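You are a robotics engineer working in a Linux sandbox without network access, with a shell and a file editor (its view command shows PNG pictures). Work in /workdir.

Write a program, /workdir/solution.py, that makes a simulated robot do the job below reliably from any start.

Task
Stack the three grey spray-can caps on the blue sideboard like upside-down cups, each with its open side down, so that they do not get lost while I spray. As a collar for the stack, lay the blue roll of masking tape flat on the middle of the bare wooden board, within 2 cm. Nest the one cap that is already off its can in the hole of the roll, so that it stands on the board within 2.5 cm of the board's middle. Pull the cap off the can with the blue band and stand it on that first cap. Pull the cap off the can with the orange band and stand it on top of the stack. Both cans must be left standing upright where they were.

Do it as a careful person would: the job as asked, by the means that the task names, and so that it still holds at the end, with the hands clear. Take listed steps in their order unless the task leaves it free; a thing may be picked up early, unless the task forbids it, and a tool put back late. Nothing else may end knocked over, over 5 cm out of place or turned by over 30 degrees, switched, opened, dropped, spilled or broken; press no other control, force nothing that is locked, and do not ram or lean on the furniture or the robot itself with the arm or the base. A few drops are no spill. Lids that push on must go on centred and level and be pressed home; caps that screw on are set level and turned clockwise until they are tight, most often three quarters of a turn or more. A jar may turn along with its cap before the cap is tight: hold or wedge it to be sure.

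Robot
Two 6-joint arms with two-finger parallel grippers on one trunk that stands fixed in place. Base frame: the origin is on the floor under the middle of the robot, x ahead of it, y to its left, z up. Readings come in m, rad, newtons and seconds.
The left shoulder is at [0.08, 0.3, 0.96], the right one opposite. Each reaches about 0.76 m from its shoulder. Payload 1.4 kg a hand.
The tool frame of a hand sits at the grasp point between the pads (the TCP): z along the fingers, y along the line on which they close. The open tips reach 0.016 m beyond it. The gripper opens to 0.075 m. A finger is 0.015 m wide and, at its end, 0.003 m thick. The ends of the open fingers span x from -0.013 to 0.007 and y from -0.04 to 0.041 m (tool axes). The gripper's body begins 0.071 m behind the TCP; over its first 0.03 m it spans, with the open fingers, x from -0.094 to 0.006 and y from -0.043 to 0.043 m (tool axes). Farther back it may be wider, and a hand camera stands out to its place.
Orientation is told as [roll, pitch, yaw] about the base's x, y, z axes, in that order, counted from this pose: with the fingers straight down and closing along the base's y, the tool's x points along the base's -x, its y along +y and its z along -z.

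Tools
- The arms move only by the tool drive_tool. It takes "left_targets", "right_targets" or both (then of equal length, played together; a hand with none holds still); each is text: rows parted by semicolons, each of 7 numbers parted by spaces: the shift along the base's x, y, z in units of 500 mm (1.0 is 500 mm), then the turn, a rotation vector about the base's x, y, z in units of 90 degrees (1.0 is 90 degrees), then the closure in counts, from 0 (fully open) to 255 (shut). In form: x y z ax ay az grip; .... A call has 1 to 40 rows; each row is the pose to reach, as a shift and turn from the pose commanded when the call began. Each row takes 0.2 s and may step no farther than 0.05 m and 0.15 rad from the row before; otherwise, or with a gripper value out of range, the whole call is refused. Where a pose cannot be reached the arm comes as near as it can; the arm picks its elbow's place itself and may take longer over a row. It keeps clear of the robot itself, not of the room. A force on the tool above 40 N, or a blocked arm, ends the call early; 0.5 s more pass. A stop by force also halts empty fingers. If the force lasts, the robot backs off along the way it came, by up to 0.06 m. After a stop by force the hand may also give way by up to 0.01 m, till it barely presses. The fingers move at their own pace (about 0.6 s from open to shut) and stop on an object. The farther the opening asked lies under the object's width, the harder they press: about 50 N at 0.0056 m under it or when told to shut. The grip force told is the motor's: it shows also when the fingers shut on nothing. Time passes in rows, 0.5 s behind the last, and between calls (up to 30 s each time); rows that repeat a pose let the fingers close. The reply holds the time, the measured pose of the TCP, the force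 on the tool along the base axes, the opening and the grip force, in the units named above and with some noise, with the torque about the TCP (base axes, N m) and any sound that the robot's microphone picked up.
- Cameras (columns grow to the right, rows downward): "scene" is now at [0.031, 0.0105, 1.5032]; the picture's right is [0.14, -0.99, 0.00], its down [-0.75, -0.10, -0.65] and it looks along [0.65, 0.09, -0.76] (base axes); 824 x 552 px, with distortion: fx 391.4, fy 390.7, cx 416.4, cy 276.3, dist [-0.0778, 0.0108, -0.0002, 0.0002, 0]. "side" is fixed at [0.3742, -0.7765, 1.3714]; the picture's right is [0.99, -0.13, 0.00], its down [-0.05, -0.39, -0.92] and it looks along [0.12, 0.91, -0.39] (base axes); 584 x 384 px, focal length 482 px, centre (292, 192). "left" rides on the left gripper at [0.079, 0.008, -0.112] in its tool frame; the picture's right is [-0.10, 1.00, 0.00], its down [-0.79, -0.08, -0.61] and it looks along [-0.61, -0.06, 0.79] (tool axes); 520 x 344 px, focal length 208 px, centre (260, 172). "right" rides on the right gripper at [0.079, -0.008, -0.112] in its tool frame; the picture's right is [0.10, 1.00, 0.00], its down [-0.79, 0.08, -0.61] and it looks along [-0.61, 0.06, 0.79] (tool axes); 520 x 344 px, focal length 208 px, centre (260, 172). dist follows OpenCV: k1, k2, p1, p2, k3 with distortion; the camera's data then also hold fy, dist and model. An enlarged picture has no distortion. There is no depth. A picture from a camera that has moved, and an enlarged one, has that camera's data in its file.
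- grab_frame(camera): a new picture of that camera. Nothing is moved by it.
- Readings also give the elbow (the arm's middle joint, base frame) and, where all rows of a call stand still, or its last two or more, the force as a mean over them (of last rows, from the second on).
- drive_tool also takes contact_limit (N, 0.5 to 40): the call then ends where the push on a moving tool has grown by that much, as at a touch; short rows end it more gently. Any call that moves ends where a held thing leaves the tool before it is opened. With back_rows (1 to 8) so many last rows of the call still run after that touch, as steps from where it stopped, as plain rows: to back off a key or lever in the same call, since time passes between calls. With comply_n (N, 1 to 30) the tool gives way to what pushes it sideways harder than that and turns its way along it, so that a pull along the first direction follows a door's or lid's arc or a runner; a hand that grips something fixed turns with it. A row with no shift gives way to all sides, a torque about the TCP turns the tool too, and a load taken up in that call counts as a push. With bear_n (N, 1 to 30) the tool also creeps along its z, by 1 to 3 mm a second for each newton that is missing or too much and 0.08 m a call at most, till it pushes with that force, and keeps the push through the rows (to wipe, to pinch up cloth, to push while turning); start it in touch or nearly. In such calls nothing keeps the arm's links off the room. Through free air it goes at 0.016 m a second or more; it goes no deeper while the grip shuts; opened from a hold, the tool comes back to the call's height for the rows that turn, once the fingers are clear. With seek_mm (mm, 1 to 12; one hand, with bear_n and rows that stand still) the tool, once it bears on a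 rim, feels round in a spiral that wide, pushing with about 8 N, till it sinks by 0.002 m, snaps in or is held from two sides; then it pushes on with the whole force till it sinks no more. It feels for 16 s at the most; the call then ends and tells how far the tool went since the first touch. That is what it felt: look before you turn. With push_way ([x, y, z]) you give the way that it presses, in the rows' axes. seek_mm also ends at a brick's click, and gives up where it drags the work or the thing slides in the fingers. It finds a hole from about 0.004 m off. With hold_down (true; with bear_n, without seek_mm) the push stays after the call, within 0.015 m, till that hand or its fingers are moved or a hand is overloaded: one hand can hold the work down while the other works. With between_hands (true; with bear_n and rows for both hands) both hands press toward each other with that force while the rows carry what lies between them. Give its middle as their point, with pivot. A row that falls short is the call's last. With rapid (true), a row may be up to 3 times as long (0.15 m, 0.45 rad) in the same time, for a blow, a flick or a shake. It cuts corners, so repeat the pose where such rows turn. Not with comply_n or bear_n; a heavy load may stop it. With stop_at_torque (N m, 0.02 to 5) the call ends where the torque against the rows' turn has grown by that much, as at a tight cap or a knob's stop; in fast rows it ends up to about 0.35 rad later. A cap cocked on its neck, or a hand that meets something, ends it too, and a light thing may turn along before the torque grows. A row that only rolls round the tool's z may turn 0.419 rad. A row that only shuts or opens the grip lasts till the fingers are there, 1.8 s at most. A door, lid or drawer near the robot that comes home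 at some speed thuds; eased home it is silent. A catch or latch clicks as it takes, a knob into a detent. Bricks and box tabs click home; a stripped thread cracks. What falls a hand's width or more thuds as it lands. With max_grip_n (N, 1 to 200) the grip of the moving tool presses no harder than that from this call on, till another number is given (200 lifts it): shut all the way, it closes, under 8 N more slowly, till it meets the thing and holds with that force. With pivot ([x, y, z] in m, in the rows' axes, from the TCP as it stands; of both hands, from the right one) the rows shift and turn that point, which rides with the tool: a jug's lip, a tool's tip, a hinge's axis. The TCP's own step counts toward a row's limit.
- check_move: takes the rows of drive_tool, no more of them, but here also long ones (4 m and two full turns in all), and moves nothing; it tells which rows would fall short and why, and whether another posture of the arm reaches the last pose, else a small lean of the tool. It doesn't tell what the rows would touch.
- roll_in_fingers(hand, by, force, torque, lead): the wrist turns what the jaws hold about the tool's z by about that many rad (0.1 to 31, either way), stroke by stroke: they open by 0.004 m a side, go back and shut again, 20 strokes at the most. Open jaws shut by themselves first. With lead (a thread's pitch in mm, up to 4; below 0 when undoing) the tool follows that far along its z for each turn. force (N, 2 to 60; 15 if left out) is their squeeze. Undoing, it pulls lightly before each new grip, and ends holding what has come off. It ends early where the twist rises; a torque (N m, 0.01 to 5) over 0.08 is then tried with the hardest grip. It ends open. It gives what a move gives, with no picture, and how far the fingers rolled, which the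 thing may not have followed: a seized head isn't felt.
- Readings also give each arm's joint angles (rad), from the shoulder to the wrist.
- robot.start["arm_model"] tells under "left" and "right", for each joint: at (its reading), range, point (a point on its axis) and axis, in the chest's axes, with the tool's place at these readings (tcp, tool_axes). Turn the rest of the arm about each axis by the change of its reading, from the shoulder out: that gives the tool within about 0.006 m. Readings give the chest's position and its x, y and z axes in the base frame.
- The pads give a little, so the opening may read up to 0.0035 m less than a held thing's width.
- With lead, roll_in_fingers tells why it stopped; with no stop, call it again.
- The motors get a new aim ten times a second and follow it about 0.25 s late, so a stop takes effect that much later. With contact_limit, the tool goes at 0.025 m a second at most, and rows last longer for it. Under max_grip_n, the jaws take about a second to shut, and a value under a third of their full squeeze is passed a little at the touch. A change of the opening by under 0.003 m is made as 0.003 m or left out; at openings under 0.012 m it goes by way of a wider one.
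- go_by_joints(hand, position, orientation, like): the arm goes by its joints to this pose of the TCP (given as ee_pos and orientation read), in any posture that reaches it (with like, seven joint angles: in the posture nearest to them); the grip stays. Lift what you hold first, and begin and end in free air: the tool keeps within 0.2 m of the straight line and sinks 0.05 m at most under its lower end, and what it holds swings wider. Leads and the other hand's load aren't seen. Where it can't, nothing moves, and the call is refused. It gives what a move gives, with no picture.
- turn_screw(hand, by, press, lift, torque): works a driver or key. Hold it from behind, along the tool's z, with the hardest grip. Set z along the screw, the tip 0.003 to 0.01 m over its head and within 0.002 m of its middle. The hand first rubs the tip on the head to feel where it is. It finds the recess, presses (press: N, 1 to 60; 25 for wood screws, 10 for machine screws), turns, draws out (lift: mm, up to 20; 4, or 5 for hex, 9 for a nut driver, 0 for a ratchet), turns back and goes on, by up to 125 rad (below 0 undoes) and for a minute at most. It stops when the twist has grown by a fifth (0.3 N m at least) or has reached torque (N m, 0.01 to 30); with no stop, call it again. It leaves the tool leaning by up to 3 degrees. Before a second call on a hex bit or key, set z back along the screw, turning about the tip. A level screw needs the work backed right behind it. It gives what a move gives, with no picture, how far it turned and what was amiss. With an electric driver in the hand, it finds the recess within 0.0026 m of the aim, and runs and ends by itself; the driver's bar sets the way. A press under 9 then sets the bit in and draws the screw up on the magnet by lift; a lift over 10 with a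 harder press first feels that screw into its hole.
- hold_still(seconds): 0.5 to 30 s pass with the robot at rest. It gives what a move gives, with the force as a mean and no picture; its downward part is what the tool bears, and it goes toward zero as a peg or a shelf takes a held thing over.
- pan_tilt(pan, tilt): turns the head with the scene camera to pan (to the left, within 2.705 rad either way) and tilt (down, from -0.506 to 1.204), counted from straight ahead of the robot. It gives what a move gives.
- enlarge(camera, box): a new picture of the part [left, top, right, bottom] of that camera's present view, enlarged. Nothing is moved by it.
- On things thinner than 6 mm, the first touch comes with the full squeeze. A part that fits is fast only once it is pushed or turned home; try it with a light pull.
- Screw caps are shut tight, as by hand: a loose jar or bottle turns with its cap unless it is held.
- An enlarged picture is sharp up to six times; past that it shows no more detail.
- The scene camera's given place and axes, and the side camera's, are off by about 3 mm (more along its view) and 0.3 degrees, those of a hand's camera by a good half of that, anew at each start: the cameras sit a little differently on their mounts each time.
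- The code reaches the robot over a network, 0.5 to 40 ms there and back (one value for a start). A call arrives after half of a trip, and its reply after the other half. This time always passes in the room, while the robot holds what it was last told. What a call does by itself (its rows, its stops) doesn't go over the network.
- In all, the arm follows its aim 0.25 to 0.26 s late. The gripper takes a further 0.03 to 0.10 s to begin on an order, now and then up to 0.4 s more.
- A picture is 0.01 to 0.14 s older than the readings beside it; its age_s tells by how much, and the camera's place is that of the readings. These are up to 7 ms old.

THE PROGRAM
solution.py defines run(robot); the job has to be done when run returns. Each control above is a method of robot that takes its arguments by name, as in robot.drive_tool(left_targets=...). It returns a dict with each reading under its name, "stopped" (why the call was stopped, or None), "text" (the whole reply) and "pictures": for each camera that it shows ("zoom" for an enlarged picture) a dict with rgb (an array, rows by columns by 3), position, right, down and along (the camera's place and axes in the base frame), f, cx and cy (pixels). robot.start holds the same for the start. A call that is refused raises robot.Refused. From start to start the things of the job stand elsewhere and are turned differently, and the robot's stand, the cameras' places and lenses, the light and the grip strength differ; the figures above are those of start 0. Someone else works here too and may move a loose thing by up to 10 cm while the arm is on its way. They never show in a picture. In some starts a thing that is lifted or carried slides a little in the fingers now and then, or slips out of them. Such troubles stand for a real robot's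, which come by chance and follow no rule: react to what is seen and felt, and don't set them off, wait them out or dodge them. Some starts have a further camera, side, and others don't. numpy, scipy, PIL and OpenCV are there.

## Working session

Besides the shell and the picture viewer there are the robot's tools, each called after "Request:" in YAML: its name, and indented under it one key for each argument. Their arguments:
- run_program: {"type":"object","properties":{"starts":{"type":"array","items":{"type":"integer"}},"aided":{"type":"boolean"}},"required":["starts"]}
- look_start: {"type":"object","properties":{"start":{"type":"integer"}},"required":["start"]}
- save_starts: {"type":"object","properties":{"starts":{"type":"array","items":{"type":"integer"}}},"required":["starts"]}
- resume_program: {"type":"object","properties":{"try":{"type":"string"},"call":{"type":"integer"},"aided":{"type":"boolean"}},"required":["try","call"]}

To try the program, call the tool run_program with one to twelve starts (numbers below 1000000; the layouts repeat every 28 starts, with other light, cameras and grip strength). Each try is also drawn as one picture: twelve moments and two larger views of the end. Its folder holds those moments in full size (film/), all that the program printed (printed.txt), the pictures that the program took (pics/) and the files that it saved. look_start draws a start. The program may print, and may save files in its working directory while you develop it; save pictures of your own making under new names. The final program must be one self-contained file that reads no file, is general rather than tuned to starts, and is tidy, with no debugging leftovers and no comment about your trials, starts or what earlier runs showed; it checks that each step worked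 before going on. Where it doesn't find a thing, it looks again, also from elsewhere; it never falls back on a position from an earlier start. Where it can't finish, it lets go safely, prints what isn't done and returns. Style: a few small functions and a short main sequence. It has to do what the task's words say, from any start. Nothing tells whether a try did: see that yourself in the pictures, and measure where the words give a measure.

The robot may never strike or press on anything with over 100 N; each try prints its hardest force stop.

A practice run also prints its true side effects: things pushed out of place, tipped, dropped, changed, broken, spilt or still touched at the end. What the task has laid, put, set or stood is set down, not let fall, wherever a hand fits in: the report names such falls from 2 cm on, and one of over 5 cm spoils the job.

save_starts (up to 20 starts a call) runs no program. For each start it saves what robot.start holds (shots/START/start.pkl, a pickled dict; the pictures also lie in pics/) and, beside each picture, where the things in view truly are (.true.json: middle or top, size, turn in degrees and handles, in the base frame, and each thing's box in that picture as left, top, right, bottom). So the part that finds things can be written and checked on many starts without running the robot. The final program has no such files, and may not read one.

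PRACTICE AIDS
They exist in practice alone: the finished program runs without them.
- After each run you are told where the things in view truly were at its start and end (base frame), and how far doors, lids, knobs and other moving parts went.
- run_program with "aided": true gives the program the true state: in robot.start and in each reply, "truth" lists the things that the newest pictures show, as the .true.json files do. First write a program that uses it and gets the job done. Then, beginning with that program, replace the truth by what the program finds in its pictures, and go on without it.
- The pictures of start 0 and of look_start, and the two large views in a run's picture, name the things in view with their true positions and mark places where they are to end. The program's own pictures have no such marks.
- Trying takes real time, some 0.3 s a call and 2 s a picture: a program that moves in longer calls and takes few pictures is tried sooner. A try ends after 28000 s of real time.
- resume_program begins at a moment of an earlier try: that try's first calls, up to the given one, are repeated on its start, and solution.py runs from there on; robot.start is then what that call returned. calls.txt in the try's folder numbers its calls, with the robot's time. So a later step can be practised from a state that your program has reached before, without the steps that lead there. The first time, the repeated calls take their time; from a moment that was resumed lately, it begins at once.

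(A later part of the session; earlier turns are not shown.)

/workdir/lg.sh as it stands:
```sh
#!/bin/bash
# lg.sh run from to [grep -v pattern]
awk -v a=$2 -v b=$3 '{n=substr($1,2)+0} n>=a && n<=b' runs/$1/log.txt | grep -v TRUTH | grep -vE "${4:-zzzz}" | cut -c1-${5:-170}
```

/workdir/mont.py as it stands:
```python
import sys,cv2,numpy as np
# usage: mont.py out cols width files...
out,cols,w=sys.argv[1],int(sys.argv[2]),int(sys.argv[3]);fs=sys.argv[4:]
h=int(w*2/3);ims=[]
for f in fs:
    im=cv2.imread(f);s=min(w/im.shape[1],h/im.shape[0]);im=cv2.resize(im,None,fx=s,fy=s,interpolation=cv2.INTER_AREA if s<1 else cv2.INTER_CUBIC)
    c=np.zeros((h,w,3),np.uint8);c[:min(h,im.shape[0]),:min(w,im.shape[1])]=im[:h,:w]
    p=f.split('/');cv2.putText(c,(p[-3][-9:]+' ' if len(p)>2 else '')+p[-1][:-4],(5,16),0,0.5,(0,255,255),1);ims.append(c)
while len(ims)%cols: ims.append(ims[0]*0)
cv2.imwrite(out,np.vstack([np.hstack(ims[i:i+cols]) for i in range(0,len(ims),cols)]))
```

```bash
cd /workdir && cat parts/b_vision.py; cat harness.py; cat ed.py
```

```text
# ---------------------------------------------------------------- seeing

class Shape:
    """A convex body over its foot, with circles round its side (belts) and on its top (crowns), or a set of wires.

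    Only what lies between the heights shown counts; collar is where the roll lies round or under a cap."""

    def __init__(self, hull, belts=(), crowns=(), wires=(), shown=(-1, 1), collar=None):
        self.hull, self.belts, self.crowns, self.wires = hull, belts, crowns, wires
        self.shown, self.collar = shown, collar
        self.radius, self.height = norm(hull[:, :2]).max(), hull[:, 2].max()
        self.middle = np.clip(shown, 0, self.height).mean() * UP

    def post(self, foot):
        """The body as an upright cylinder: x, y, radius and top."""
        return np.array([[*foot[:2], self.radius, foot[2] + self.height]])

    def hides(self, points, eye):
        """Which points lie in or behind the body, taken as a round post; all are counted from its foot."""
        rays = points - eye
        enter = np.maximum((self.height - eye[2]) / np.minimum(rays[:, 2:], -1e-6), 0)
        nearest = np.clip(-dot(flat(rays), eye) / dot(flat(rays), rays), enter, 1)
        return (enter[:, 0] < 1) & (norm(flat(eye + nearest * rays)) < self.radius + 0.002)


CAP_PROFILE = [(0.0327, 0)] + [(0.0276 + 0.0046 * np.cos(a), CAP_H - 0.0046 * (1 - np.sin(a)))
                               for a in np.radians([0, 30, 60, 90])]
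CAP = Shape(lathe(CAP_PROFILE))
CAP_TOP = Shape(CAP.hull, shown=(0.012, 1))
CAN = Shape(lathe([(0.0325, 0)] + [(r, z + CAN_RIM) for r, z in CAP_PROFILE]), belts=[(0.0327, CAN_RIM)])
BARE_CAN = Shape(lathe([(0.0325, 0), (0.0325, CAN_RIM), (0.008, CAN_H)]))
CAN_BODY = Shape(CAN.hull, shown=(-1, CAN_RIM - 0.004))
CAN_TOP = Shape(CAN.hull, CAN.belts, shown=(CAN_RIM - 0.01, 1))
BARE_TOP = Shape(lathe([(0.0325, 0), (0.0325, CAN_RIM)]), shown=(CAN_RIM - 0.05, 1))
CANS = (CAN, BARE_CAN)
TAPE = Shape(lathe([(TAPE_R, 0), (TAPE_R, TAPE_H)]), crowns=[(0.041, TAPE_H)])
BOARD = Shape(np.array([[*(BOARD_HALF * (x, y)), z] for x in (-1, 1) for y in (-1, 1) for z in (0, BOARD_H)]))
FINGER_EDGES = [[(-0.0371, 0, -0.03), (-0.0135, 0, 0.006)], [(0.0075, 0.0019, 0.013), (0.0075, 0.0053, -0.006)],
                [(0.0075, 0.0077, -0.016), (0.0075, 0.0178, -0.04)]]
FINGER_WIRES = [np.add(edge, [0, OPEN / 2, 0]) * [1, way, 1] for edge in FINGER_EDGES for way in (-1, 1)]
FINGERS = Shape(np.vstack(FINGER_WIRES), wires=FINGER_WIRES)


class View:
    """A picture with its camera; moved is a known correction of the camera's place."""

    def __init__(self, reply, moved=Pose()):
        picture, = reply["pictures"].values()
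        axes = np.array([picture["right"], picture["down"], picture["along"]], float).T
        self.camera = moved * Pose(picture["position"], axes)
        self.f = np.array([picture["f"], picture.get("fy", picture["f"])])
        self.centre = np.array([picture["cx"], picture["cy"]])
        self.dist = picture.get("dist", np.zeros(5))
        self.rgb = np.asarray(picture["rgb"])
        self.size = np.array(self.rgb.shape[1::-1])
        lab = cv2.cvtColor(self.rgb.astype(np.float32) / 255, cv2.COLOR_RGB2Lab)
        self.lab = cv2.GaussianBlur(lab * np.float32([1, 2, 2]), (0, 0), 1.0)
        self.screens = []

    def project(self, points):
        d = (points - self.camera.p) @ self.camera.R
        q = np.clip(d[..., :2] / np.maximum(d[..., 2:], 0.01), -4, 4)
        r2 = np.minimum(dot(q, q), 2.5)
        return q * (1 + self.dist[0] * r2 + self.dist[1] * r2 ** 2) * self.f + self.centre

    def read(self, image, pixels):
        """Values of an image of this view's size at any array of pixels."""
        at = (pixels - 0.5).astype(np.float32).reshape(-1, pixels.shape[-2], 2)
        values = np.concatenate([cv2.remap(image, at[i:i + 30000], None, cv2.INTER_LINEAR,
                                           borderMode=cv2.BORDER_REPLICATE) for i in range(0, len(at), 30000)])
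        return values.reshape(pixels.shape[:-1] + image.shape[2:])

    def lightness(self, points):
        return np.median(self.read(self.lab, self.project(points))[:, 0])

    def silhouette(self, points, grow=2):
        mask = np.zeros(self.rgb.shape[:2], np.uint8)
        cv2.fillConvexPoly(mask, cv2.convexHull(self.project(points).astype(np.int32)), 1)
        return cv2.dilate(mask, np.ones((2 * grow + 1,) * 2, np.uint8))

    def screen(self, corners, covers=lambda points: True):
        """Notes a convex body that hides what it overlaps in the picture."""
        mask = self.silhouette(corners)
        self.screens.append(lambda points: (self.read(mask, self.project(points)) > 0) & covers(points))

    def screen_by(self, shape, pose):
        """Notes an upright round thing, which hides what lies in it or behind it."""
        self.screens.append(lambda points: shape.hides(points - pose.p, self.camera.p - pose.p))

    def shows(self, points):
        pixels = self.project(points)
        seen = ((pixels > 4) & (pixels < self.size - 4)).all(-1)
        for hides in self.screens:
            seen &= ~hides(points)
        return seen

    def grain(self):
        """The direction of edges as cosine and sine of twice the angle; short where there is no edge."""
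        gx, gy = (cv2.Sobel(self.lab, -1, *order) / 8 for order in ((1, 0), (0, 1)))
        xx, yy, xy = (cv2.GaussianBlur((a * b).sum(2), (0, 0), 0.8) for a, b in ((gx, gx), (gy, gy), (gx, gy)))
        return np.dstack([xx - yy, 2 * xy]) / (xx + yy + 1.0)[..., None]


def resample(view, pose, loop, step):
    """Evenly spaced points on a closed line of a body, with the line's normals in the picture."""
    loop = np.vstack([loop, loop[:1]])
    pixels = view.project(pose.apply(loop))
    length = np.r_[0, np.cumsum(norm(np.diff(pixels, axis=0)) + 1e-9)]
    at = np.arange(step / 2, length[-1], step)
    i = np.searchsorted(length, at) - 1
    depth = np.maximum((pose.apply(loop) - view.camera.p) @ view.camera.R[:, 2], 0.01)
    a, b = (length[i + 1] - at) / depth[i], (at - length[i]) / depth[i + 1]
    points = (a[:, None] * loop[i] + b[:, None] * loop[i + 1]) / (a + b)[:, None]
    return points, unit(pixels[i + 1] - pixels[i])[:, ::-1] * [1, -1]


def outline(view, shape, pose, step=3):
    """The points of a body at which the view should show an edge, and the edge's normals."""
    eye = pose.inverse().apply(view.camera.p[None])[0]
    order = cv2.convexHull(view.project(pose.apply(shape.hull)).astype(np.float32), returnPoints=False)[:, 0]
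    parts = [resample(view, pose, loop, step) for loop in shape.wires or [shape.hull[order]]]
    parts += [resample(view, pose, ring(r, z), step) for r, z in shape.crowns if eye[2] > z + 0.01]
    for r, z in shape.belts:
        points, normals = resample(view, pose, ring(r, z), step)
        near = points[:, :2] @ eye[:2] > 1.5 * r * r
        parts.append((points[near], normals[near]))
    points, normals = (np.vstack(part) for part in zip(*parts))
    seen = view.shows(pose.apply(points)) & (points[:, 2] > shape.shown[0]) & (points[:, 2] < shape.shown[1])
    if shape.collar is None:
        return points[seen], normals[seen]
    seen &= ~TAPE.hides(points - shape.collar, eye - shape.collar)
    more, more_normals = outline(view, TAPE, pose * Pose(shape.collar), step)
    clear = ~shape.hides(more + shape.collar, eye)
    return np.vstack([points[seen], more[clear] + shape.collar]), np.vstack([normals[seen], more_normals[clear]])


def doubled(normals):
    return np.c_[normals[:, 0] ** 2 - normals[:, 1] ** 2, 2 * normals[:, 0] * normals[:, 1]]


def find_edges(view, pixels, normals, reach):
    """How far along each normal the best edge lies, and how strong it is."""
    s = np.arange(-reach - 1, reach + 1.01, 0.5)
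    colours = view.read(view.lab, pixels[:, None] + s[:, None] * normals[:, None])
    slope, s = norm(colours[:, 4:] - colours[:, :-4]), s[2:-2]
    peak = np.zeros_like(slope)
    peak[:, 1:-1] = (slope[:, 1:-1] >= slope[:, :-2]) & (slope[:, 1:-1] >= slope[:, 2:])
    worth = peak * slope / (slope + 4) * np.exp(-(s / reach) ** 2)
    k, i = np.clip(worth.argmax(1), 1, len(s) - 2), np.arange(len(pixels))
    a, b, c = slope[i, k - 1], slope[i, k], slope[i, k + 1]
    return s[k] + 0.25 * np.clip((a - c) / np.minimum(a - 2 * b + c, -1e-6), -2, 2), b * peak[i, k]


def nudge(shape, pose, change):
    """The pose after a shift and a turn about the body's middle."""
    R = turn(change[3:]) @ pose.R
    return Pose(pose.p + change[:3] + (pose.R - R) @ shape.middle, R)


def refine(view, shape, guess, doubt, shift):
    """Draws the shifted outline onto the nearest edges; doubt is how unsure each of the six freedoms is."""
    change = np.r_[shift, 0, 0, 0] / doubt
    for reach in (6, 5, 4, 3, 3, 2, 2):
        points, normals = outline(view, shape, nudge(shape, guess, change * doubt))
        if len(points) < 20:
            break

        def along_normals(x):
            return dot(view.project(nudge(shape, guess, x * doubt).apply(points)), normals)[:, 0]

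        pixels = view.project(nudge(shape, guess, change * doubt).apply(points))
        gaps, strength = find_edges(view, pixels, normals, reach)
        J = np.array([(along_normals(change + 0.01 * e) - along_normals(change)) / 0.01 for e in np.eye(6)]).T
        step = np.zeros(6)
        for _ in range(4):
            weight = strength ** 2 / (strength ** 2 + 6) / (1 + ((gaps - J @ step) / (reach / 4)) ** 2)
            step = np.linalg.solve(J.T @ (J * weight[:, None]) + np.eye(6), J.T @ (weight * gaps) - change)
        change += step
    return nudge(shape, guess, change * doubt)


def agreement(view, shape, pose, grain):
    """The share of the outline that lies on edges of the right direction."""
    points, normals = outline(view, shape, pose)
    if len(points) < 30:
        return 0.0
    pixels = view.project(pose.apply(points))
    gaps, strength = find_edges(view, pixels, normals, 3)
    parallel = dot(view.read(grain, pixels), doubled(normals))[:, 0]
    return np.mean((abs(gaps) < 1.2) & (strength > 1.5) & (parallel > 0.25))


def fit(view, shape, guess, doubt, shifts=np.zeros((1, 3))):
    """The pose of a body near a guess and how well it agrees with the picture; shifts are tried first."""
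    grain = view.grain()
    points, normals = outline(view, shape, guess, step=6)
    if len(points) < 15:
        return guess, 0.0
    points = guess.apply(points).astype(np.float32)
    score = np.concatenate([(view.read(grain, view.project(points + some[:, None])) * doubled(normals)).sum((1, 2))
                            for some in np.array_split(shifts, len(shifts) // 3000 + 1)])
    score = score / len(points) - 2 * norm(shifts)
    found = []
    for _ in range(4):
        shift = shifts[score.argmax()]
        score[norm(shifts - shift) < 0.006] = -np.inf
        pose = refine(view, shape, guess, np.array(doubt), shift)
        found.append((pose, agreement(view, shape, pose, grain)))
        if found[-1][1] > 0.85 or np.isinf(score).all():
            break
    return max(found, key=lambda result: result[1])


def lattice(axes, spans, steps):
    """Shifts within a span each way along the given axes."""
    grid = np.meshgrid(*[np.arange(-round(span / step), round(span / step) + 1) * step
                         for span, step in zip(spans, steps)])
    return np.stack(grid, -1).reshape(-1, len(spans)) @ np.array(axes, float)

"""dev only: builds the module from parts and logs what it does"""
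import glob,pickle,time,numpy as np,cv2,os
from dev2 import overlay
np.set_printoptions(precision=4,suppress=True,linewidth=200)
def build(robot,verbose=True):
    g={}
    for f in sorted(glob.glob('/workdir/parts/*.py')): exec(compile(open(f).read(),f,'exec'),g)
    os.makedirs('fits',exist_ok=True)
    class R:
        Refused=robot.Refused;start=robot.start;n=0;truth=None;seen=None;known=[];t=0;last=None
        def __getattr__(s,name):
            def call(**k):
                r=getattr(robot,name)(**k);R.n+=1;R.t=r.get('time',R.t);R.last=r
                if r.get('truth'):
                    R.truth=r['truth'];T=things(R)
                    if T!=R.seen:
                        new=[t for t in T if t not in R.known];R.known+=new;R.seen=T
                        if new:say('    T',*new)
                if r.get('stopped'):say('STOP',r['stopped'])
                for l in r['text'].split('\n'):
                    if 'out of reach' in l or 'short' in l: say('SHORT',l[:150])
                    if 'sound' in l or 'heard' in l: say('SOUND',l)
                return r
            return call
    log=open('log.txt','w')
    def say(*a):
        print('#%d %.0fs'%(R.n,R.t),*a,flush=True,file=log)
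        if a[0] in('STOP','TROUBLE') or a[0][:3] in('Set','The') or a[0][0] in 'TN' and a[0]!='TRUTH' or a[0]=='SOUND' and 'pop' not in a[1]:print('#%d'%R.n,*[str(x)[:110] for x in a])
    names={id(v):k for k,v in g.items() if isinstance(v,g['Shape'])}
    fit0=g['fit'];cnt=[0]
    def fit(view,shape,guess,doubt,*a):
        pose,q=fit0(view,shape,guess,doubt,*a);cnt[0]+=1
        tilt=np.degrees(np.arccos(min(1,pose.R[:,2]@guess.R[:,2])))
        say('  fit',names.get(id(shape),'held' if shape.collar is None else 'pile'),'scene' if view.camera.p[2]>1.3 else 'hand',pose.p.round(4),'d',((pose.p-guess.p)*1e3).round(1),'tilt %.1f q %.2f'%(tilt,q))
        cv2.imwrite('fits/%03d_%03d.jpg'%(R.n,cnt[0]),overlay(g,view,[(shape,guess,(0,0,255)),(shape,pose,(0,255,0))],1.0 if view.size[0]>600 else 1.5))
        return pose,q
    g['fit']=fit
    def wrap(name):
        f=g[name]
        def w(*a,**k):
            say('>',name,*[getattr(x,'name',x) for x in a if isinstance(x,(str,g['Arm']))]);return f(*a,**k)
        g[name]=w
    for n in('shut_on','take_bearings','lay_tape','stack_cap','stack_loose_cap','park','let_go','uncap','pull','set_down','stand_up','recover','carry_can','plan_pull','pull_apart','put_aside','move_can','unstack_cap','stand_can','turn_cap'):
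        if n in g: wrap(n)
    A=g['Arm'];s0=A.settle;g0=A.grip
    def settle(self,pose,*a,**k):
        n=R.n;s0(self,pose,*a,**k)
        say('  settle',self.name[0],pose.p.round(3),'yt',np.degrees(g['level_numbers'](pose)[3:]).round(0),'calls',R.n-n,'miss',((self.pose.p-pose.p)*1e3).round(1),'lead',((self.command.p-self.reading.p)*1e3).round(0),'slack %d'%(self.balls(pose)[2]*1e3))
    def grip(self,*a,**k):
        g0(self,*a,**k);say('  grip',self.name[0],a,'->',self.opening,R.last[self.name+'_grasp_force'])
    t0=A.touch_down
    def touch_down(self,pose,*a,**k):
        n=R.n;t0(self,pose,*a,**k)
        say('  down',self.name[0],'calls',R.n-n,'miss',((self.pose.p-pose.p)*1e3).round(1),'lead',((self.command.p-self.reading.p)*1e3).round(0),'F',R.last[self.name+'_ft_force'])
    A.touch_down=touch_down
    si0=A.sight
    def sight(self,*a,**k):
        r=si0(self,*a,**k)
        if len(a)>2: say('  corr',self.name[0],(self.correction.p*1e3).round(),np.degrees(g['rotvec'](self.correction.R)).round(1))
        return r
    A.sight=sight
    l0=A.learn
    def learn(self,*a):
        l0(self,*a);say('  offsets',self.name[0],np.degrees(self.offsets).round(1))
    A.learn=learn
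    r0=g['route']
    def route(arm,goal,*a):
        t=time.process_time();P=r0(arm,goal,*a);c=g['passage_cost'](arm,np.array([g['level_numbers'](p) for p in [arm.pose]+P]))
        say('  route',arm.name[0],goal.p.round(3),np.degrees(g['level_numbers'](goal)[3:]).round(),'n',len(P),'cost %.1f %.1f %.1f'%(c[0],c.max(),c[-1]),'cpu %.1f'%(time.process_time()-t));return P
    g['route']=route;g['print']=say
    d0=g['drive'];g['LOG']=[0]
    def drive(moves,**k):
        try: d0(moves,**k)
        finally:
          if g['LOG'][0] or len(moves)>1:
            for a in moves: say('    d',a.name[0],a.pose.p.round(4),'yt',np.degrees(g['level_numbers'](a.pose)[3:]).round(1),'lead',((a.command.p-a.reading.p)*1e3).round(0),np.degrees(g['rotvec'](a.command.R@a.reading.R.T)).round(1),'F',R.last.get(a.name+'_ft_force'),a.opening)
    g['drive']=drive
    A.settle=settle;A.grip=grip;g['say']=say;g['RR']=R
    W=g['World'];v0=W.survey
    def survey(self):
        v0(self);say('SURVEY board',self.board.p[:2],'tape',self.tape.p,'stack',[c.p for c in self.stack],'loose',[c.p for c in self.loose],{k:(c.p[:2],bool(self.capped[k])) for k,c in self.cans.items()})
        v=self.view;im=v.rgb[:,:,::-1].copy();im[self.unexplained>0]//=2
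        for x,y,r,top in self.clutter:
            a,b=v.project(np.array([[x,y,.8],[x,y,top]])).astype(int);cv2.line(im,tuple(a),tuple(b),(0,255,255),1);cv2.circle(im,tuple(a),2,(0,0,255),-1)
        cv2.imwrite('fits/%03d_survey.jpg'%R.n,im)
        if R.truth: say('TRUTH',things(R))
    W.survey=survey
    return g,R()
def things(R):
    t=R.truth;t=t['things'] if isinstance(t,dict) else t
    return [(x['name'][:6],x['centre'],x['tilt']) for x in t if x['name'] in('masking tape','bare sample board','lid','spray can')]
A,B,C,D,E,F=['/workdir/parts/'+n+'.py' for n in 'a_geo b_vision c_survey d_arm e_plan f_job'.split()];H='/workdir/harness.py'
def sub(p,a,b,n=1):
    s=open(p).read();assert s.count(a)>=1,(p,a);open(p,'w').write(s.replace(a,b) if n==0 else s.replace(a,b,n))
def between(p,a,b,new):
    s=open(p).read();i=s.index(a);j=s.index(b,i) if b else len(s);open(p,'w').write(s[:i]+new+s[j:])
```

Request:
run_program:
  starts: [5,9,15,27,26,12]
  aided: true

```text
start 5: the program ran to its end; ended at 720 s after 594 calls; force stops 0; side effects: none; picture: runs/035_start5/film.png
truly, at the start (base frame, m): masking tape middle [0.445, 0.148, 0.812], turned 115.0 degrees; bare sample board middle [0.731, -0.073, 0.809], turned 101.0 degrees; lid middle [0.503, -0.03, 0.826], turned 90.0 degrees; spray can middle [0.472, 0.29, 0.889], turned 139.0 degrees; lid middle [0.472, 0.29, 0.973], turned 139.0 degrees; spray can middle [0.527, -0.163, 0.889], turned -160.0 degrees; lid middle [0.527, -0.163, 0.973], turned -160.0 degrees; hand vacuum middle [0.57, -0.521, 0.876], turned 100.0 degrees; dial middle [0.513, 0.45, 0.848], turned to 0.0 degrees (shut 0.0, open 355.0); top sideboard drawer middle [0.524, -0.15, 0.63], slid to 0.0 (shut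 0.0, open 0.308); kitchen scale middle [0.703, 0.4, 0.809], turned 90.0 degrees
truly, at the end (base frame, m): masking tape middle [0.735, -0.076, 0.83], turned 60.0 degrees; bare sample board middle [0.731, -0.073, 0.809], turned 101.0 degrees; lid middle [0.74, -0.076, 0.844], turned 76.0 degrees; spray can middle [0.47, 0.29, 0.889], turned 138.0 degrees; lid middle [0.741, -0.071, 0.895], turned 30.0 degrees; spray can middle [0.526, -0.165, 0.889], turned -165.0 degrees; lid middle [0.744, -0.071, 0.947], turned 98.0 degrees; hand vacuum power button middle [0.556, -0.442, 0.952], slid to -0.0 (shut 0.0, open 0.002); dial middle [0.513, 0.45, 0.848], turned to 0.0 degrees (shut 0.0, open 355.0); kitchen timer middle [0.513, 0.45, 0.817], turned 90.0 degrees; hand vacuum middle [0.57, -0.521, 0.876], turned 100.0 degrees
truly, parts that move: dial turns from 0 (shut) to 355 (open) degrees: 0 at the start, 0 to 0 on the way, 0 at the end; top sideboard drawer slides from 0 (shut) to 308 (open) mm: 0 at the start, 0 to 0 on the way, 0 at the end; hand vacuum power button slides from 0 (shut) to 2 (open) mm: -0 at the start, -0 to -0 on the way, -0 at the end; left sideboard door turns from 0 (shut) to 108 (open) degrees: 0 at the start, 0 to 0 on the way, 0 at the end; kitchen scale tare button slides from 0 (shut) to 2 (open) mm: -0 at the start, -0 to -0 on the way, -0 at the end
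#541 Setback: the left hand does not see the thing where it was.
#594 The caps are stacked in the roll and both cans are in their places.

start 9: the program ran to its end; ended at 549 s after 473 calls; force stops 0; side effects: none; picture: runs/035_start9/film.png
truly, at the start (base frame, m): masking tape middle [0.445, 0.066, 0.812], turned 94.0 degrees; bare sample board middle [0.628, -0.057, 0.809], turned -16.0 degrees; lid middle [0.46, -0.085, 0.826], turned 90.0 degrees; spray can middle [0.533, 0.206, 0.889], turned -160.0 degrees; lid middle [0.533, 0.206, 0.973], turned -160.0 degrees; spray can middle [0.449, -0.229, 0.889], turned 121.0 degrees; lid middle [0.449, -0.229, 0.973], turned 121.0 degrees; dial middle [0.47, 0.395, 0.848], turned to 0.0 degrees (shut 0.0, open 355.0); kitchen timer middle [0.47, 0.395, 0.817], turned 90.0 degrees; kitchen scale middle [0.66, 0.345, 0.809], turned 90.0 degrees; hand vacuum power button middle [0.556, -0.442, 0.952], slid to -0.0 (shut 0.0, open 0.002); hand vacuum middle [0.57, -0.521, 0.876], turned 100.0 degrees; top sideboard drawer middle [0.524, -0.15, 0.63], slid to 0.0 (shut 0.0, open 0.308)
truly, at the end (base frame, m): masking tape middle [0.629, -0.055, 0.83], turned 108.0 degrees; bare sample board middle [0.628, -0.057, 0.809], turned -16.0 degrees; lid middle [0.629, -0.056, 0.844], turned 85.0 degrees; spray can middle [0.53, 0.207, 0.889], turned -160.0 degrees; lid middle [0.628, -0.057, 0.895], turned 101.0 degrees; spray can middle [0.449, -0.228, 0.889], turned 122.0 degrees; lid middle [0.628, -0.057, 0.947], turned -146.0 degrees; dial middle [0.47, 0.395, 0.848], turned to 0.0 degrees (shut 0.0, open 355.0); hand vacuum power button middle [0.556, -0.442, 0.952], slid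 to -0.0 (shut 0.0, open 0.002); kitchen timer middle [0.47, 0.395, 0.817], turned 90.0 degrees; hand vacuum middle [0.57, -0.521, 0.876], turned 100.0 degrees
truly, parts that move: dial turns from 0 (shut) to 355 (open) degrees: 0 at the start, 0 to 0 on the way, 0 at the end; hand vacuum power button slides from 0 (shut) to 2 (open) mm: -0 at the start, -0 to -0 on the way, -0 at the end; top sideboard drawer slides from 0 (shut) to 308 (open) mm: 0 at the start, 0 to 0 on the way, 0 at the end; kitchen scale tare button slides from 0 (shut) to 2 (open) mm: -0 at the start, -0 to -0 on the way, -0 at the end; left sideboard door turns from 0 (shut) to 108 (open) degrees: 0 at the start, 0 to 0 on the way, 0 at the end
#258 Setback: the right hand does not see the thing where it was.
#473 The caps are stacked in the roll and both cans are in their places.

start 15: the program ran to its end; ended at 615 s after 500 calls; force stops 0; side effects: none; picture: runs/035_start15/film.png
truly, at the start (base frame, m): masking tape middle [0.48, 0.057, 0.812], turned 62.0 degrees; bare sample board middle [0.687, 0.102, 0.809], turned -92.0 degrees; lid middle [0.46, -0.065, 0.826], turned 90.0 degrees; spray can middle [0.481, 0.187, 0.889], turned 16.0 degrees; lid middle [0.481, 0.187, 0.973], turned 16.0 degrees; spray can middle [0.607, -0.122, 0.889], turned 89.0 degrees; lid middle [0.607, -0.122, 0.973], turned 89.0 degrees; dial middle [0.47, 0.415, 0.848], turned to 0.0 degrees (shut 0.0, open 355.0); kitchen timer middle [0.47, 0.415, 0.817], turned 90.0 degrees; hand vacuum power button middle [0.556, -0.442, 0.952], slid to -0.0 (shut 0.0, open 0.002); hand vacuum middle [0.57, -0.521, 0.876], turned 100.0 degrees; kitchen scale middle [0.66, 0.365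, 0.809], turned 90.0 degrees; top sideboard drawer middle [0.524, -0.15, 0.63], slid to 0.0 (shut 0.0, open 0.308)
truly, at the end (base frame, m): masking tape middle [0.691, 0.101, 0.83], turned 89.0 degrees; bare sample board middle [0.687, 0.102, 0.809], turned -92.0 degrees; lid middle [0.69, 0.101, 0.844], turned 126.0 degrees; spray can middle [0.48, 0.179, 0.889], turned 8.0 degrees; lid middle [0.689, 0.103, 0.895], turned -99.0 degrees; spray can middle [0.605, -0.122, 0.889], turned 88.0 degrees; lid middle [0.692, 0.103, 0.947], turned -127.0 degrees; dial middle [0.47, 0.415, 0.848], turned to 0.0 degrees (shut 0.0, open 355.0); hand vacuum power button middle [0.556, -0.442, 0.952], slid to -0.0 (shut 0.0, open 0.002); kitchen timer middle [0.47, 0.415, 0.817], turned 90.0 degrees; hand vacuum middle [0.57, -0.521, 0.876], turned 100.0 degrees; kitchen scale middle [0.66, 0.365, 0.809], turned 90.0 degrees
truly, parts that move: dial turns from 0 (shut) to 355 (open) degrees: 0 at the start, 0 to 0 on the way, 0 at the end; hand vacuum power button slides from 0 (shut) to 2 (open) mm: -0 at the start, -0 to -0 on the way, -0 at the end; top sideboard drawer slides from 0 (shut) to 308 (open) mm: 0 at the start, 0 to 0 on the way, 0 at the end; kitchen scale tare button slides from 0 (shut) to 2 (open) mm: -0 at the start, -0 to -0 on the way, -0 at the end
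#500 The caps are stacked in the roll and both cans are in their places.

start 27: the program ran to its end; ended at 572 s after 496 calls; force stops 0; side effects: none; picture: runs/035_start27/film.png
truly, at the start (base frame, m): masking tape middle [0.463, 0.137, 0.812], turned -87.0 degrees; bare sample board middle [0.655, 0.207, 0.809], turned -38.0 degrees; lid middle [0.46, 0.028, 0.826], turned 90.0 degrees; spray can middle [0.471, 0.296, 0.889], turned -149.0 degrees; lid middle [0.471, 0.296, 0.973], turned -149.0 degrees; spray can middle [0.551, -0.117, 0.889], turned -68.0 degrees; lid middle [0.551, -0.117, 0.973], turned -68.0 degrees; hand vacuum power button middle [0.556, -0.442, 0.952], slid to -0.0 (shut 0.0, open 0.002); hand vacuum middle [0.57, -0.521, 0.876], turned 100.0 degrees; dial middle [0.47, 0.508, 0.848], turned to 0.0 degrees (shut 0.0, open 355.0); kitchen timer middle [0.47, 0.508, 0.817], turned 90.0 degrees; top sideboard drawer middle [0.524, -0.15, 0.63], slid to 0.0 (shut 0.0, open 0.308); kitchen scale middle [0.66, 0.458, 0.809], turned 90.0 degrees
truly, at the end (base frame, m): masking tape middle [0.662, 0.207, 0.83], turned -53.0 degrees; bare sample board middle [0.655, 0.207, 0.809], turned -38.0 degrees; lid middle [0.662, 0.209, 0.844], turned 126.0 degrees; spray can middle [0.471, 0.294, 0.889], turned -150.0 degrees; lid middle [0.661, 0.211, 0.895], turned 151.0 degrees; spray can middle [0.55, -0.119, 0.889], turned -69.0 degrees; lid middle [0.664, 0.21, 0.947], turned 118.0 degrees; hand vacuum power button middle [0.556, -0.442, 0.952], slid to -0.0 (shut 0.0, open 0.002); dial middle [0.47, 0.508, 0.848], turned to 0.0 degrees (shut 0.0, open 355.0); kitchen timer middle [0.47, 0.508, 0.817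], turned 90.0 degrees; hand vacuum middle [0.57, -0.521, 0.876], turned 100.0 degrees; kitchen scale middle [0.66, 0.458, 0.809], turned 90.0 degrees
truly, parts that move: hand vacuum power button slides from 0 (shut) to 2 (open) mm: -0 at the start, -0 to -0 on the way, -0 at the end; dial turns from 0 (shut) to 355 (open) degrees: 0 at the start, 0 to 0 on the way, 0 at the end; top sideboard drawer slides from 0 (shut) to 308 (open) mm: 0 at the start, 0 to 0 on the way, 0 at the end; kitchen scale tare button slides from 0 (shut) to 2 (open) mm: -0 at the start, -0 to -0 on the way, -0 at the end; left sideboard door turns from 0 (shut) to 108 (open) degrees: 0 at the start, 0 to 0 on the way, 0 at the end
#496 The caps are stacked in the roll and both cans are in their places.

start 26: the program ran to its end; ended at 565 s after 451 calls; force stops 0; side effects: none; picture: runs/035_start26/film.png
truly, at the start (base frame, m): masking tape middle [0.45, -0.02, 0.812], turned 143.0 degrees; bare sample board middle [0.655, -0.143, 0.809], turned -54.0 degrees; lid middle [0.46, -0.172, 0.826], turned 90.0 degrees; spray can middle [0.423, 0.132, 0.889], turned 28.0 degrees; lid middle [0.423, 0.132, 0.973], turned 28.0 degrees; spray can middle [0.437, -0.309, 0.889], turned -158.0 degrees; lid middle [0.437, -0.309, 0.973], turned -158.0 degrees; dial middle [0.47, 0.308, 0.848], turned to 0.0 degrees (shut 0.0, open 355.0); kitchen timer middle [0.47, 0.308, 0.817], turned 90.0 degrees; kitchen scale middle [0.66, 0.258, 0.809], turned 90.0 degrees; top sideboard drawer middle [0.524, -0.2, 0.63], slid to 0.0 (shut 0.0, open 0.308); kitchen scale tare button middle [0.746, 0.313, 0.819], slid to -0.0 (shut 0.0, open 0.002); hand vacuum power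 button middle [0.556, -0.492, 0.952], slid to -0.0 (shut 0.0, open 0.002); hand vacuum middle [0.57, -0.571, 0.876], turned 100.0 degrees
truly, at the end (base frame, m): masking tape middle [0.659, -0.144, 0.83], turned 104.0 degrees; bare sample board middle [0.655, -0.143, 0.809], turned -54.0 degrees; lid middle [0.657, -0.143, 0.844], turned 87.0 degrees; spray can middle [0.425, 0.128, 0.889], turned 27.0 degrees; lid middle [0.658, -0.145, 0.895], turned -147.0 degrees; spray can middle [0.436, -0.303, 0.889], turned -158.0 degrees; lid middle [0.658, -0.144, 0.947], turned -16.0 degrees; hand vacuum power button middle [0.556, -0.492, 0.952], slid to -0.0 (shut 0.0, open 0.002); dial middle [0.47, 0.308, 0.848], turned to 0.0 degrees (shut 0.0, open 355.0); kitchen timer middle [0.47, 0.308, 0.817], turned 90.0 degrees; hand vacuum middle [0.57, -0.571, 0.876], turned 100.0 degrees
truly, parts that move: dial turns from 0 (shut) to 355 (open) degrees: 0 at the start, 0 to 0 on the way, 0 at the end; top sideboard drawer slides from 0 (shut) to 308 (open) mm: 0 at the start, 0 to 0 on the way, 0 at the end; kitchen scale tare button slides from 0 (shut) to 2 (open) mm: -0 at the start, -0 to -0 on the way, -0 at the end; hand vacuum power button slides from 0 (shut) to 2 (open) mm: -0 at the start, -0 to -0 on the way, -0 at the end
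#451 The caps are stacked in the roll and both cans are in their places.

start 12: the program ran to its end; ended at 606 s after 490 calls; force stops 0; side effects: none; picture: runs/035_start12/film.png
truly, at the start (base frame, m): masking tape middle [0.455, -0.076, 0.812], turned -37.0 degrees; bare sample board middle [0.669, -0.146, 0.809], turned -6.0 degrees; lid middle [0.46, -0.21, 0.826], turned 90.0 degrees; spray can middle [0.623, 0.053, 0.889], turned 110.0 degrees; lid middle [0.623, 0.053, 0.973], turned 110.0 degrees; spray can middle [0.549, -0.312, 0.889], turned 95.0 degrees; lid middle [0.549, -0.312, 0.973], turned 95.0 degrees; dial middle [0.47, 0.27, 0.848], turned to 0.0 degrees (shut 0.0, open 355.0); kitchen timer middle [0.47, 0.27, 0.817], turned 90.0 degrees; kitchen scale middle [0.66, 0.22, 0.809], turned 90.0 degrees; hand vacuum middle [0.57, -0.571, 0.876], turned 100.0 degrees; top sideboard drawer middle [0.524, -0.2, 0.63], slid to 0.0 (shut 0.0, open 0.308); kitchen scale tare button middle [0.746, 0.275, 0.819], slid to -0.0 (shut 0.0, open 0.002)
truly, at the end (base frame, m): masking tape middle [0.674, -0.147, 0.83], turned -47.0 degrees; bare sample board middle [0.669, -0.146, 0.809], turned -6.0 degrees; lid middle [0.677, -0.143, 0.844], turned 94.0 degrees; spray can middle [0.626, 0.053, 0.889], turned 111.0 degrees; lid middle [0.676, -0.144, 0.895], turned -25.0 degrees; spray can middle [0.548, -0.309, 0.889], turned 97.0 degrees; lid middle [0.679, -0.144, 0.947], turned -114.0 degrees; hand vacuum power button middle [0.556, -0.492, 0.952], slid to -0.0 (shut 0.0, open 0.002); dial middle [0.47, 0.27, 0.848], turned to 0.0 degrees (shut 0.0, open 355.0); kitchen timer middle [0.47, 0.27, 0.817],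 turned 90.0 degrees; hand vacuum middle [0.57, -0.571, 0.876], turned 100.0 degrees
truly, parts that move: dial turns from 0 (shut) to 355 (open) degrees: 0 at the start, 0 to 0 on the way, 0 at the end; top sideboard drawer slides from 0 (shut) to 308 (open) mm: 0 at the start, 0 to 0 on the way, 0 at the end; kitchen scale tare button slides from 0 (shut) to 2 (open) mm: -0 at the start, -0 to -0 on the way, -0 at the end; hand vacuum power button slides from 0 (shut) to 2 (open) mm: -0 at the start, -0 to -0 on the way, -0 at the end
#490 The caps are stacked in the roll and both cans are in their places.
```

```bash
cd /workdir && ./lg.sh 035_start5 520 594 '    d ' 200 | head -90
```

```text
#520 621s   fit CAN_BODY scene [ 0.4387 -0.3114  0.7988] d [-1.3 -6.4 -1.2] tilt 0.0 q 0.81
#520 621s   fit CAP scene [ 0.4353 -0.3084  0.9473] d [-2.6  2.4 -0.1] tilt 0.0 q 0.31
#521 621s   fit CAN_BODY scene [0.4719 0.2935 0.799 ] d [ 1.9  3.5 -1. ] tilt 0.0 q 0.94
#521 621s   fit CAP scene [0.4681 0.291  0.9473] d [-3.1 -2.  -0.1] tilt 0.0 q 0.29
#521 621s SURVEY board [ 0.7303 -0.0732] tape [ 0.7342 -0.0766  0.818 ] stack [array([ 0.7443, -0.0711,  0.818 ]), array([ 0.7443, -0.0711,  0.8692]), array([ 0.7443, -0.0711,  0.9204])] loose [] {'or
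#521 621s > move_can orange
#521 621s > shut_on left
#521 621s   route l [ 0.398 -0.247  0.93 ] [-58.  86.] n 35 cost 0.0 0.0 0.0 cpu 1.7
#523 634s   fit BARE_TOP hand [ 0.4377 -0.3133  0.8087] d [-0.3 -2.5  8.7] tilt 0.0 q 0.91
#523 634s   corr l [ 9.  2. -1.] [ 0. -0. -0.]
#535 644s   settle l [ 0.417 -0.277  0.915] yt [-58.  86.] calls 12 miss [-1.1  1.2 -3. ] lead [ 2. -3. 13.] slack 79
#536 644s   fit BARE_TOP hand [ 0.44   -0.3112  0.8033] d [ 2.  -0.3  3.3] tilt 0.0 q 0.91
#540 647s   settle l [ 0.417 -0.277  0.915] yt [-58.  86.] calls 4 miss [ 0.6 -0.1  0.6] lead [2. 2. 3.] slack 80
#541 647s   fit BARE_TOP hand [ 0.4509 -0.3227  0.8143] d [ 12.9 -11.9  14.3] tilt 0.0 q 0.86
#541 647s Setback: the left hand does not see the thing where it was.
#541 647s > let_go left
#542 648s   grip l (0.075,) -> 0.0746 0.0
#543 650s > park left
#543 650s   route l [0.3  0.42 1.08] [27. 60.] n 34 cost 0.0 0.0 0.0 cpu 1.5
#544 659s > park right
#547 660s   fit BOARD scene [ 0.731  -0.074   0.7984] d [ 0.8 -0.8 -1.6] tilt 0.0 q 0.85
#548 660s   fit TAPE scene [ 0.7324 -0.0771  0.819 ] d [ 2.4 -2.1  1. ] tilt 0.0 q 0.99
#549 660s   fit CAP_TOP scene [ 0.7443 -0.0718  0.9197] d [10.9  5.5 -0.7] tilt 0.0 q 0.93
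#550 660s   fit CAN_BODY scene [ 0.4381 -0.3122  0.7985] d [-1.9 -2.2 -1.5] tilt 0.0 q 0.82
#550 660s   fit CAP scene [ 0.4161 -0.2918  0.9465] d [-21.   19.6  -0.9] tilt 0.0 q 0.30
#551 660s   fit CAN_BODY scene [0.4713 0.2926 0.7989] d [ 6.3  7.6 -1.1] tilt 0.0 q 0.94
#551 660s   fit CAP scene [0.4462 0.2798 0.9471] d [-24.4 -12.4  -0.3] tilt 0.0 q 0.25
#551 660s SURVEY board [ 0.7294 -0.0738] tape [ 0.7334 -0.0772  0.818 ] stack [array([ 0.7434, -0.0717,  0.818 ]), array([ 0.7434, -0.0717,  0.8692]), array([ 0.7434, -0.0717,  0.9204])] loose [] {'or
#551 660s > move_can orange
#551 660s > shut_on left
#551 660s   route l [ 0.398 -0.248  0.93 ] [-58.  86.] n 35 cost 0.0 0.0 0.0 cpu 1.6
#553 674s   fit BARE_TOP hand [ 0.4372 -0.313   0.8084] d [ 0.1 -1.5  8.4] tilt 0.0 q 0.88
#553 674s   corr l [ 8.  1. -1.] [ 0. -0. -0.]
#554 675s   settle l [ 0.416 -0.277  0.915] yt [-58.  86.] calls 1 miss [-0.4  1.1  0. ] lead [-2. -3. -7.] slack 78
#555 675s   fit BARE_TOP hand [ 0.4384 -0.3134  0.8031] d [ 1.3 -2.   3.1] tilt 0.0 q 0.89
#556 676s   settle l [ 0.416 -0.277  0.915] yt [-58.  86.] calls 1 miss [0.2 0.1 0.6] lead [-2. -2. -7.] slack 80
#557 676s   fit BARE_TOP hand [ 0.4377 -0.3121  0.8014] d [ 0.7 -0.6  1.4] tilt 0.0 q 0.89
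#560 679s   settle l [ 0.437 -0.311  0.91 ] yt [-58.  86.] calls 3 miss [ 0.4 -0.9  0.6] lead [ -3.   1. -10.] slack 48
#561 680s   grip l (0.058, 200) -> 0.0646 42.1
#561 680s > carry_can left orange
#562 681s     T ('spray ', [0.436, -0.307, 0.889], 0)
#563 682s     T ('spray ', [0.434, -0.304, 0.89], 2)
#564 683s     T ('spray ', [0.434, -0.305, 0.891], 2)
#565 684s     T ('spray ', [0.438, -0.312, 0.91], 0)
#565 684s   route l [ 0.526 -0.164  0.936] [-45.  86.] n 10 cost 0.2 0.2 0.0 cpu 1.7
#566 690s     T ('spray ', [0.519, -0.166, 0.899], 1)
#567 690s     T ('spray ', [0.522, -0.165, 0.903], 1)
#568 691s     T ('spray ', [0.523, -0.164, 0.904], 1)
#569 692s     T ('spray ', [0.522, -0.163, 0.903], 1)
#571 693s     T ('spray ', [0.521, -0.162, 0.897], 1)
#572 694s     T ('spray ', [0.521, -0.162, 0.893], 1)
#573 695s     T ('spray ', [0.522, -0.163, 0.89], 1)
#574 696s     T ('spray ', [0.523, -0.163, 0.89], 2)
#575 696s     T ('spray ', [0.524, -0.163, 0.89], 2)
#576 697s     T ('spray ', [0.524, -0.164, 0.89], 2)
#580 700s     T ('spray ', [0.524, -0.163, 0.891], 2)
#583 702s     T ('spray ', [0.523, -0.163, 0.891], 2)
#584 703s   down l calls 18 miss [-0.1 -0.8 -3.8] lead [-1.  2. -4.] F [1.4, -1.9, -0.3]
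#584 703s > let_go left
#585 704s     T ('spray ', [0.526, -0.165, 0.889], 0)
#585 704s   grip l (0.075,) -> 0.0745 0.0
#586 708s > park left
#586 708s   route l [0.3  0.42 1.08] [27. 60.] n 29 cost 0.0 0.0 0.0 cpu 1.5
#587 715s > park right
#590 716s   fit BOARD scene [ 0.7314 -0.0734  0.7988] d [ 2.   0.4 -1.2] tilt 0.0 q 0.83
#591 716s   fit TAPE scene [ 0.7329 -0.0765  0.8191] d [2.9 3.5 1.1] tilt 0.0 q 0.99
#592 716s   fit CAP_TOP scene [ 0.745  -0.0712  0.9198] d [10.9  5.4 -0.6] tilt 0.0 q 0.92
#593 716s   fit CAN_BODY scene [ 0.5282 -0.1669  0.7992] d [ 3.2 -1.9 -0.8] tilt 0.0 q 0.79
#593 716s   fit CAP scene [ 0.5243 -0.1656  0.9471] d [-3.3  1.1 -0.3] tilt 0.0 q 0.31
#594 716s   fit CAN_BODY scene [0.4719 0.2934 0.799 ] d [ 1.9  3.4 -1. ] tilt 0.0 q 0.94
#594 716s   fit CAP scene [0.4681 0.2909 0.9473] d [-3.1 -2.  -0.1] tilt 0.0 q 0.27
#594 716s SURVEY board [ 0.7302 -0.0733] tape [ 0.7341 -0.0766  0.818 ] stack [array([ 0.7443, -0.0711,  0.818 ]), array([ 0.7443, -0.0711,  0.8692]), array([ 0.7443, -0.0711,  0.9204])] loose [] {'or
#594 716s The caps are stacked in the roll and both cans are in their places.
```

```bash
cd /workdir && ./lg.sh 035_start9 235 275 '    d ' 200 | head -60
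```

```text
#235 289s     T ('spray ', [0.531, 0.206, 0.915], 4)
#236 290s     T ('spray ', [0.532, 0.207, 0.912], 4)
#237 290s     T ('spray ', [0.532, 0.206, 0.91], 4)
#238 291s     T ('spray ', [0.532, 0.206, 0.908], 4)
#239 292s     T ('spray ', [0.531, 0.206, 0.904], 4)
#240 293s     T ('spray ', [0.53, 0.206, 0.9], 4)
#241 293s     T ('spray ', [0.529, 0.206, 0.895], 5)
#242 294s     T ('spray ', [0.533, 0.207, 0.895], 4)
#243 295s     T ('spray ', [0.533, 0.207, 0.892], 4)
#244 296s     T ('spray ', [0.533, 0.207, 0.891], 4)
#245 296s     T ('spray ', [0.533, 0.206, 0.891], 4)
#246 297s     T ('spray ', [0.532, 0.206, 0.891], 4)
#247 298s     T ('spray ', [0.533, 0.206, 0.891], 3)
#248 298s     T ('lid', [0.447, -0.093, 1.047], 2)
#249 299s     T ('spray ', [0.533, 0.205, 0.891], 3)
#250 300s     T ('spray ', [0.533, 0.205, 0.891], 2)
#251 301s     T ('spray ', [0.533, 0.206, 0.891], 2)
#252 302s   down l calls 21 miss [ 0.9  1.6 -0.5] lead [-1.  1. -3.] F [-0.5, 0.0, 2.1]
#252 302s > let_go left
#253 303s     T ('spray ', [0.53, 0.207, 0.889], 0)
#253 303s   grip l (0.075,) -> 0.0748 0.0
#254 306s > park left
#254 306s   route l [0.3  0.42 1.08] [27. 60.] n 19 cost 0.0 0.0 0.0 cpu 1.2
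#255 312s > stack_cap right
#255 312s   route r [ 0.561 -0.085  0.937] [23. 63.] n 8 cost 0.0 0.0 0.0 cpu 1.3
#256 315s     T ('lid', [0.553, -0.087, 0.912], 3)
#257 315s   fit held hand [ 0.5567 -0.0865  0.8867] d [-0.3 -0.7 -9.3] tilt 3.3 q 0.84
#258 315s   fit pile hand [ 0.6306 -0.0549  0.818 ] d [0. 0. 0.] tilt 0.0 q 0.00
#258 315s   fit pile hand [ 0.6306 -0.0549  0.818 ] d [0. 0. 0.] tilt 0.0 q 0.00
#258 315s Setback: the right hand does not see the thing where it was.
#258 315s > park left
#259 317s     T ('lid', [0.556, -0.087, 0.934], 3)
#259 317s > put_aside right
#259 317s   route r [0.448 0.002 0.882] [38. 59.] n 8 cost 0.0 0.0 0.0 cpu 1.3
#260 324s     T ('lid', [0.447, -0.002, 0.865], 1)
#261 324s   fit held hand [ 0.449  -0.0001  0.8394] d [0.5 0.2 0.2] tilt 0.2 q 0.89
#262 325s     T ('lid', [0.444, -0.002, 0.861], 1)
#263 326s     T ('lid', [0.442, -0.001, 0.858], 1)
#264 326s     T ('lid', [0.441, -0.002, 0.852], 0)
#265 327s     T ('lid', [0.442, -0.001, 0.849], 0)
#266 328s     T ('lid', [0.445, 0.001, 0.848], 0)
#267 328s     T ('lid', [0.446, 0.002, 0.849], 1)
#268 329s     T ('lid', [0.443, 0.0, 0.845], 1)
#269 330s     T ('lid', [0.442, -0.001, 0.842], 0)
#270 331s     T ('lid', [0.442, -0.001, 0.838], 0)
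#271 331s     T ('lid', [0.442, -0.001, 0.834], 0)
#272 332s     T ('lid', [0.443, -0.001, 0.831], 0)
#273 333s     T ('lid', [0.443, 0.0, 0.83], 0)
#274 334s     T ('lid', [0.443, 0.0, 0.826], 0)
#275 334s     T ('lid', [0.444, -0.001, 0.826], 0)
```

```bash
cd /workdir && ls runs/035_start9/fits | grep -E '^25[5-9]' ; python3 mont.py /tmp/m.png 2 700 runs/035_start9/fits/257_*.jpg runs/035_start9/fits/258_*.jpg runs/035_start5/fits/541_*.jpg; ./lg.sh 035_start9 195 235 '    d ' 200 | head -60
```

```text
257_092.jpg
258_093.jpg
258_094.jpg
#195 236s   down l calls 21 miss [ 0.8 -0.8  0.9] lead [-1.  0. -1.] F [-0.2, 0.1, 0.6]
#195 236s > shut_on right
#195 236s   route r [ 0.46  -0.034  0.998] [100.  64.] n 39 cost 0.0 0.4 0.4 cpu 1.2
#197 246s   fit CAN_TOP hand [0.45   0.0296 0.8023] d [ 2.3 -8.5  2.3] tilt 0.0 q 0.84
#197 246s   corr r [-2.  1.  9.] [-0.  0.  0.]
#199 248s     T ('spray ', [0.445, 0.037, 0.89], 0) ('lid', [0.444, 0.037, 0.973], 0)
#203 251s   settle r [0.454 0.001 0.986] yt [100.  64.] calls 6 miss [ 0.8 -0.4 -0.3] lead [ 2. -0.  7.] slack 43
#204 251s   fit CAN_TOP hand [0.4444 0.047  0.7995] d [-3.4  8.9 -0.5] tilt 0.0 q 0.79
#207 254s   settle r [0.454 0.001 0.986] yt [100.  64.] calls 3 miss [-0.4  0.1  0.9] lead [-1.  1.  2.] slack 44
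#208 254s   fit CAN_TOP hand [0.4464 0.0387 0.7996] d [-1.4  0.6 -0.4] tilt 0.0 q 0.80
#209 255s   settle r [0.448 0.035 0.983] yt [100.  64.] calls 1 miss [-1.   0.9 -0.5] lead [-0.  1.  4.] slack 47
#210 255s   fit CAN_TOP hand [0.4489 0.0365 0.801 ] d [ 1.1 -1.6  1. ] tilt 0.0 q 0.69
#212 257s   settle r [0.448 0.035 0.983] yt [100.  64.] calls 2 miss [-0.5  0.5 -0.9] lead [ 0. -1.  5.] slack 47
#213 257s   fit CAN_TOP hand [0.4484 0.0389 0.8011] d [0.6 0.8 1.1] tilt 0.0 q 0.81
#214 258s     T ('spray ', [0.444, 0.037, 0.89], 1)
#214 258s   grip r (0.0, 200) -> 0.0644 50.0
#214 258s > pull_apart left right
#215 259s     T ('spray ', [0.444, 0.036, 0.89], 1) ('lid', [0.443, 0.036, 0.973], 1)
#216 260s     T ('spray ', [0.444, 0.032, 0.891], 2) ('lid', [0.442, 0.034, 0.974], 2)
#217 261s     T ('spray ', [0.444, 0.032, 0.89], 2) ('lid', [0.443, 0.034, 0.974], 2)
#218 262s     T ('spray ', [0.445, 0.033, 0.89], 1) ('lid', [0.444, 0.035, 0.974], 1)
#220 263s     T ('spray ', [0.446, 0.033, 0.89], 1) ('lid', [0.445, 0.035, 0.974], 1)
#221 264s     T ('spray ', [0.446, 0.033, 0.891], 1) ('lid', [0.446, 0.035, 0.975], 1)
#222 266s     T ('spray ', [0.45, 0.035, 0.893], 1) ('lid', [0.448, 0.036, 0.977], 1)
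#223 268s     T ('spray ', [0.454, 0.035, 0.897], 2) ('lid', [0.452, 0.036, 0.981], 1)
#224 271s     T ('spray ', [0.45, 0.034, 0.892], 5) ('lid', [0.442, 0.043, 1.029], 7)
#224 271s SOUND heard: pop
#225 272s     T ('spray ', [0.449, 0.037, 0.891], 2) ('lid', [0.444, 0.035, 1.031], 2)
#226 272s   fit held hand [0.4469 0.0362 1.0044] d [ 0.1 -2.2 -4.2] tilt 1.1 q 0.87
#226 272s   route r [ 0.448 -0.092  1.06 ] [28. 64.] n 16 cost 0.3 0.3 0.0 cpu 1.4
#227 277s     T ('spray ', [0.449, 0.038, 0.89], 2) ('lid', [0.448, -0.094, 1.047], 2)
#227 277s > carry_can left blue
#228 278s     T ('spray ', [0.44, 0.041, 0.892], 6) ('lid', [0.448, -0.093, 1.047], 2)
#229 279s     T ('spray ', [0.44, 0.04, 0.894], 5)
#230 280s     T ('spray ', [0.445, 0.039, 0.906], 3)
#230 280s   route l [0.536 0.207 0.935] [-41.  82.] n 11 cost 0.2 0.2 0.0 cpu 1.0
#231 286s     T ('spray ', [0.533, 0.203, 0.926], 2)
#232 287s     T ('spray ', [0.532, 0.205, 0.923], 3)
#233 288s     T ('spray ', [0.532, 0.205, 0.921], 3)
#234 288s     T ('spray ', [0.532, 0.206, 0.918], 3)
#235 289s     T ('spray ', [0.531, 0.206, 0.915], 4)
```

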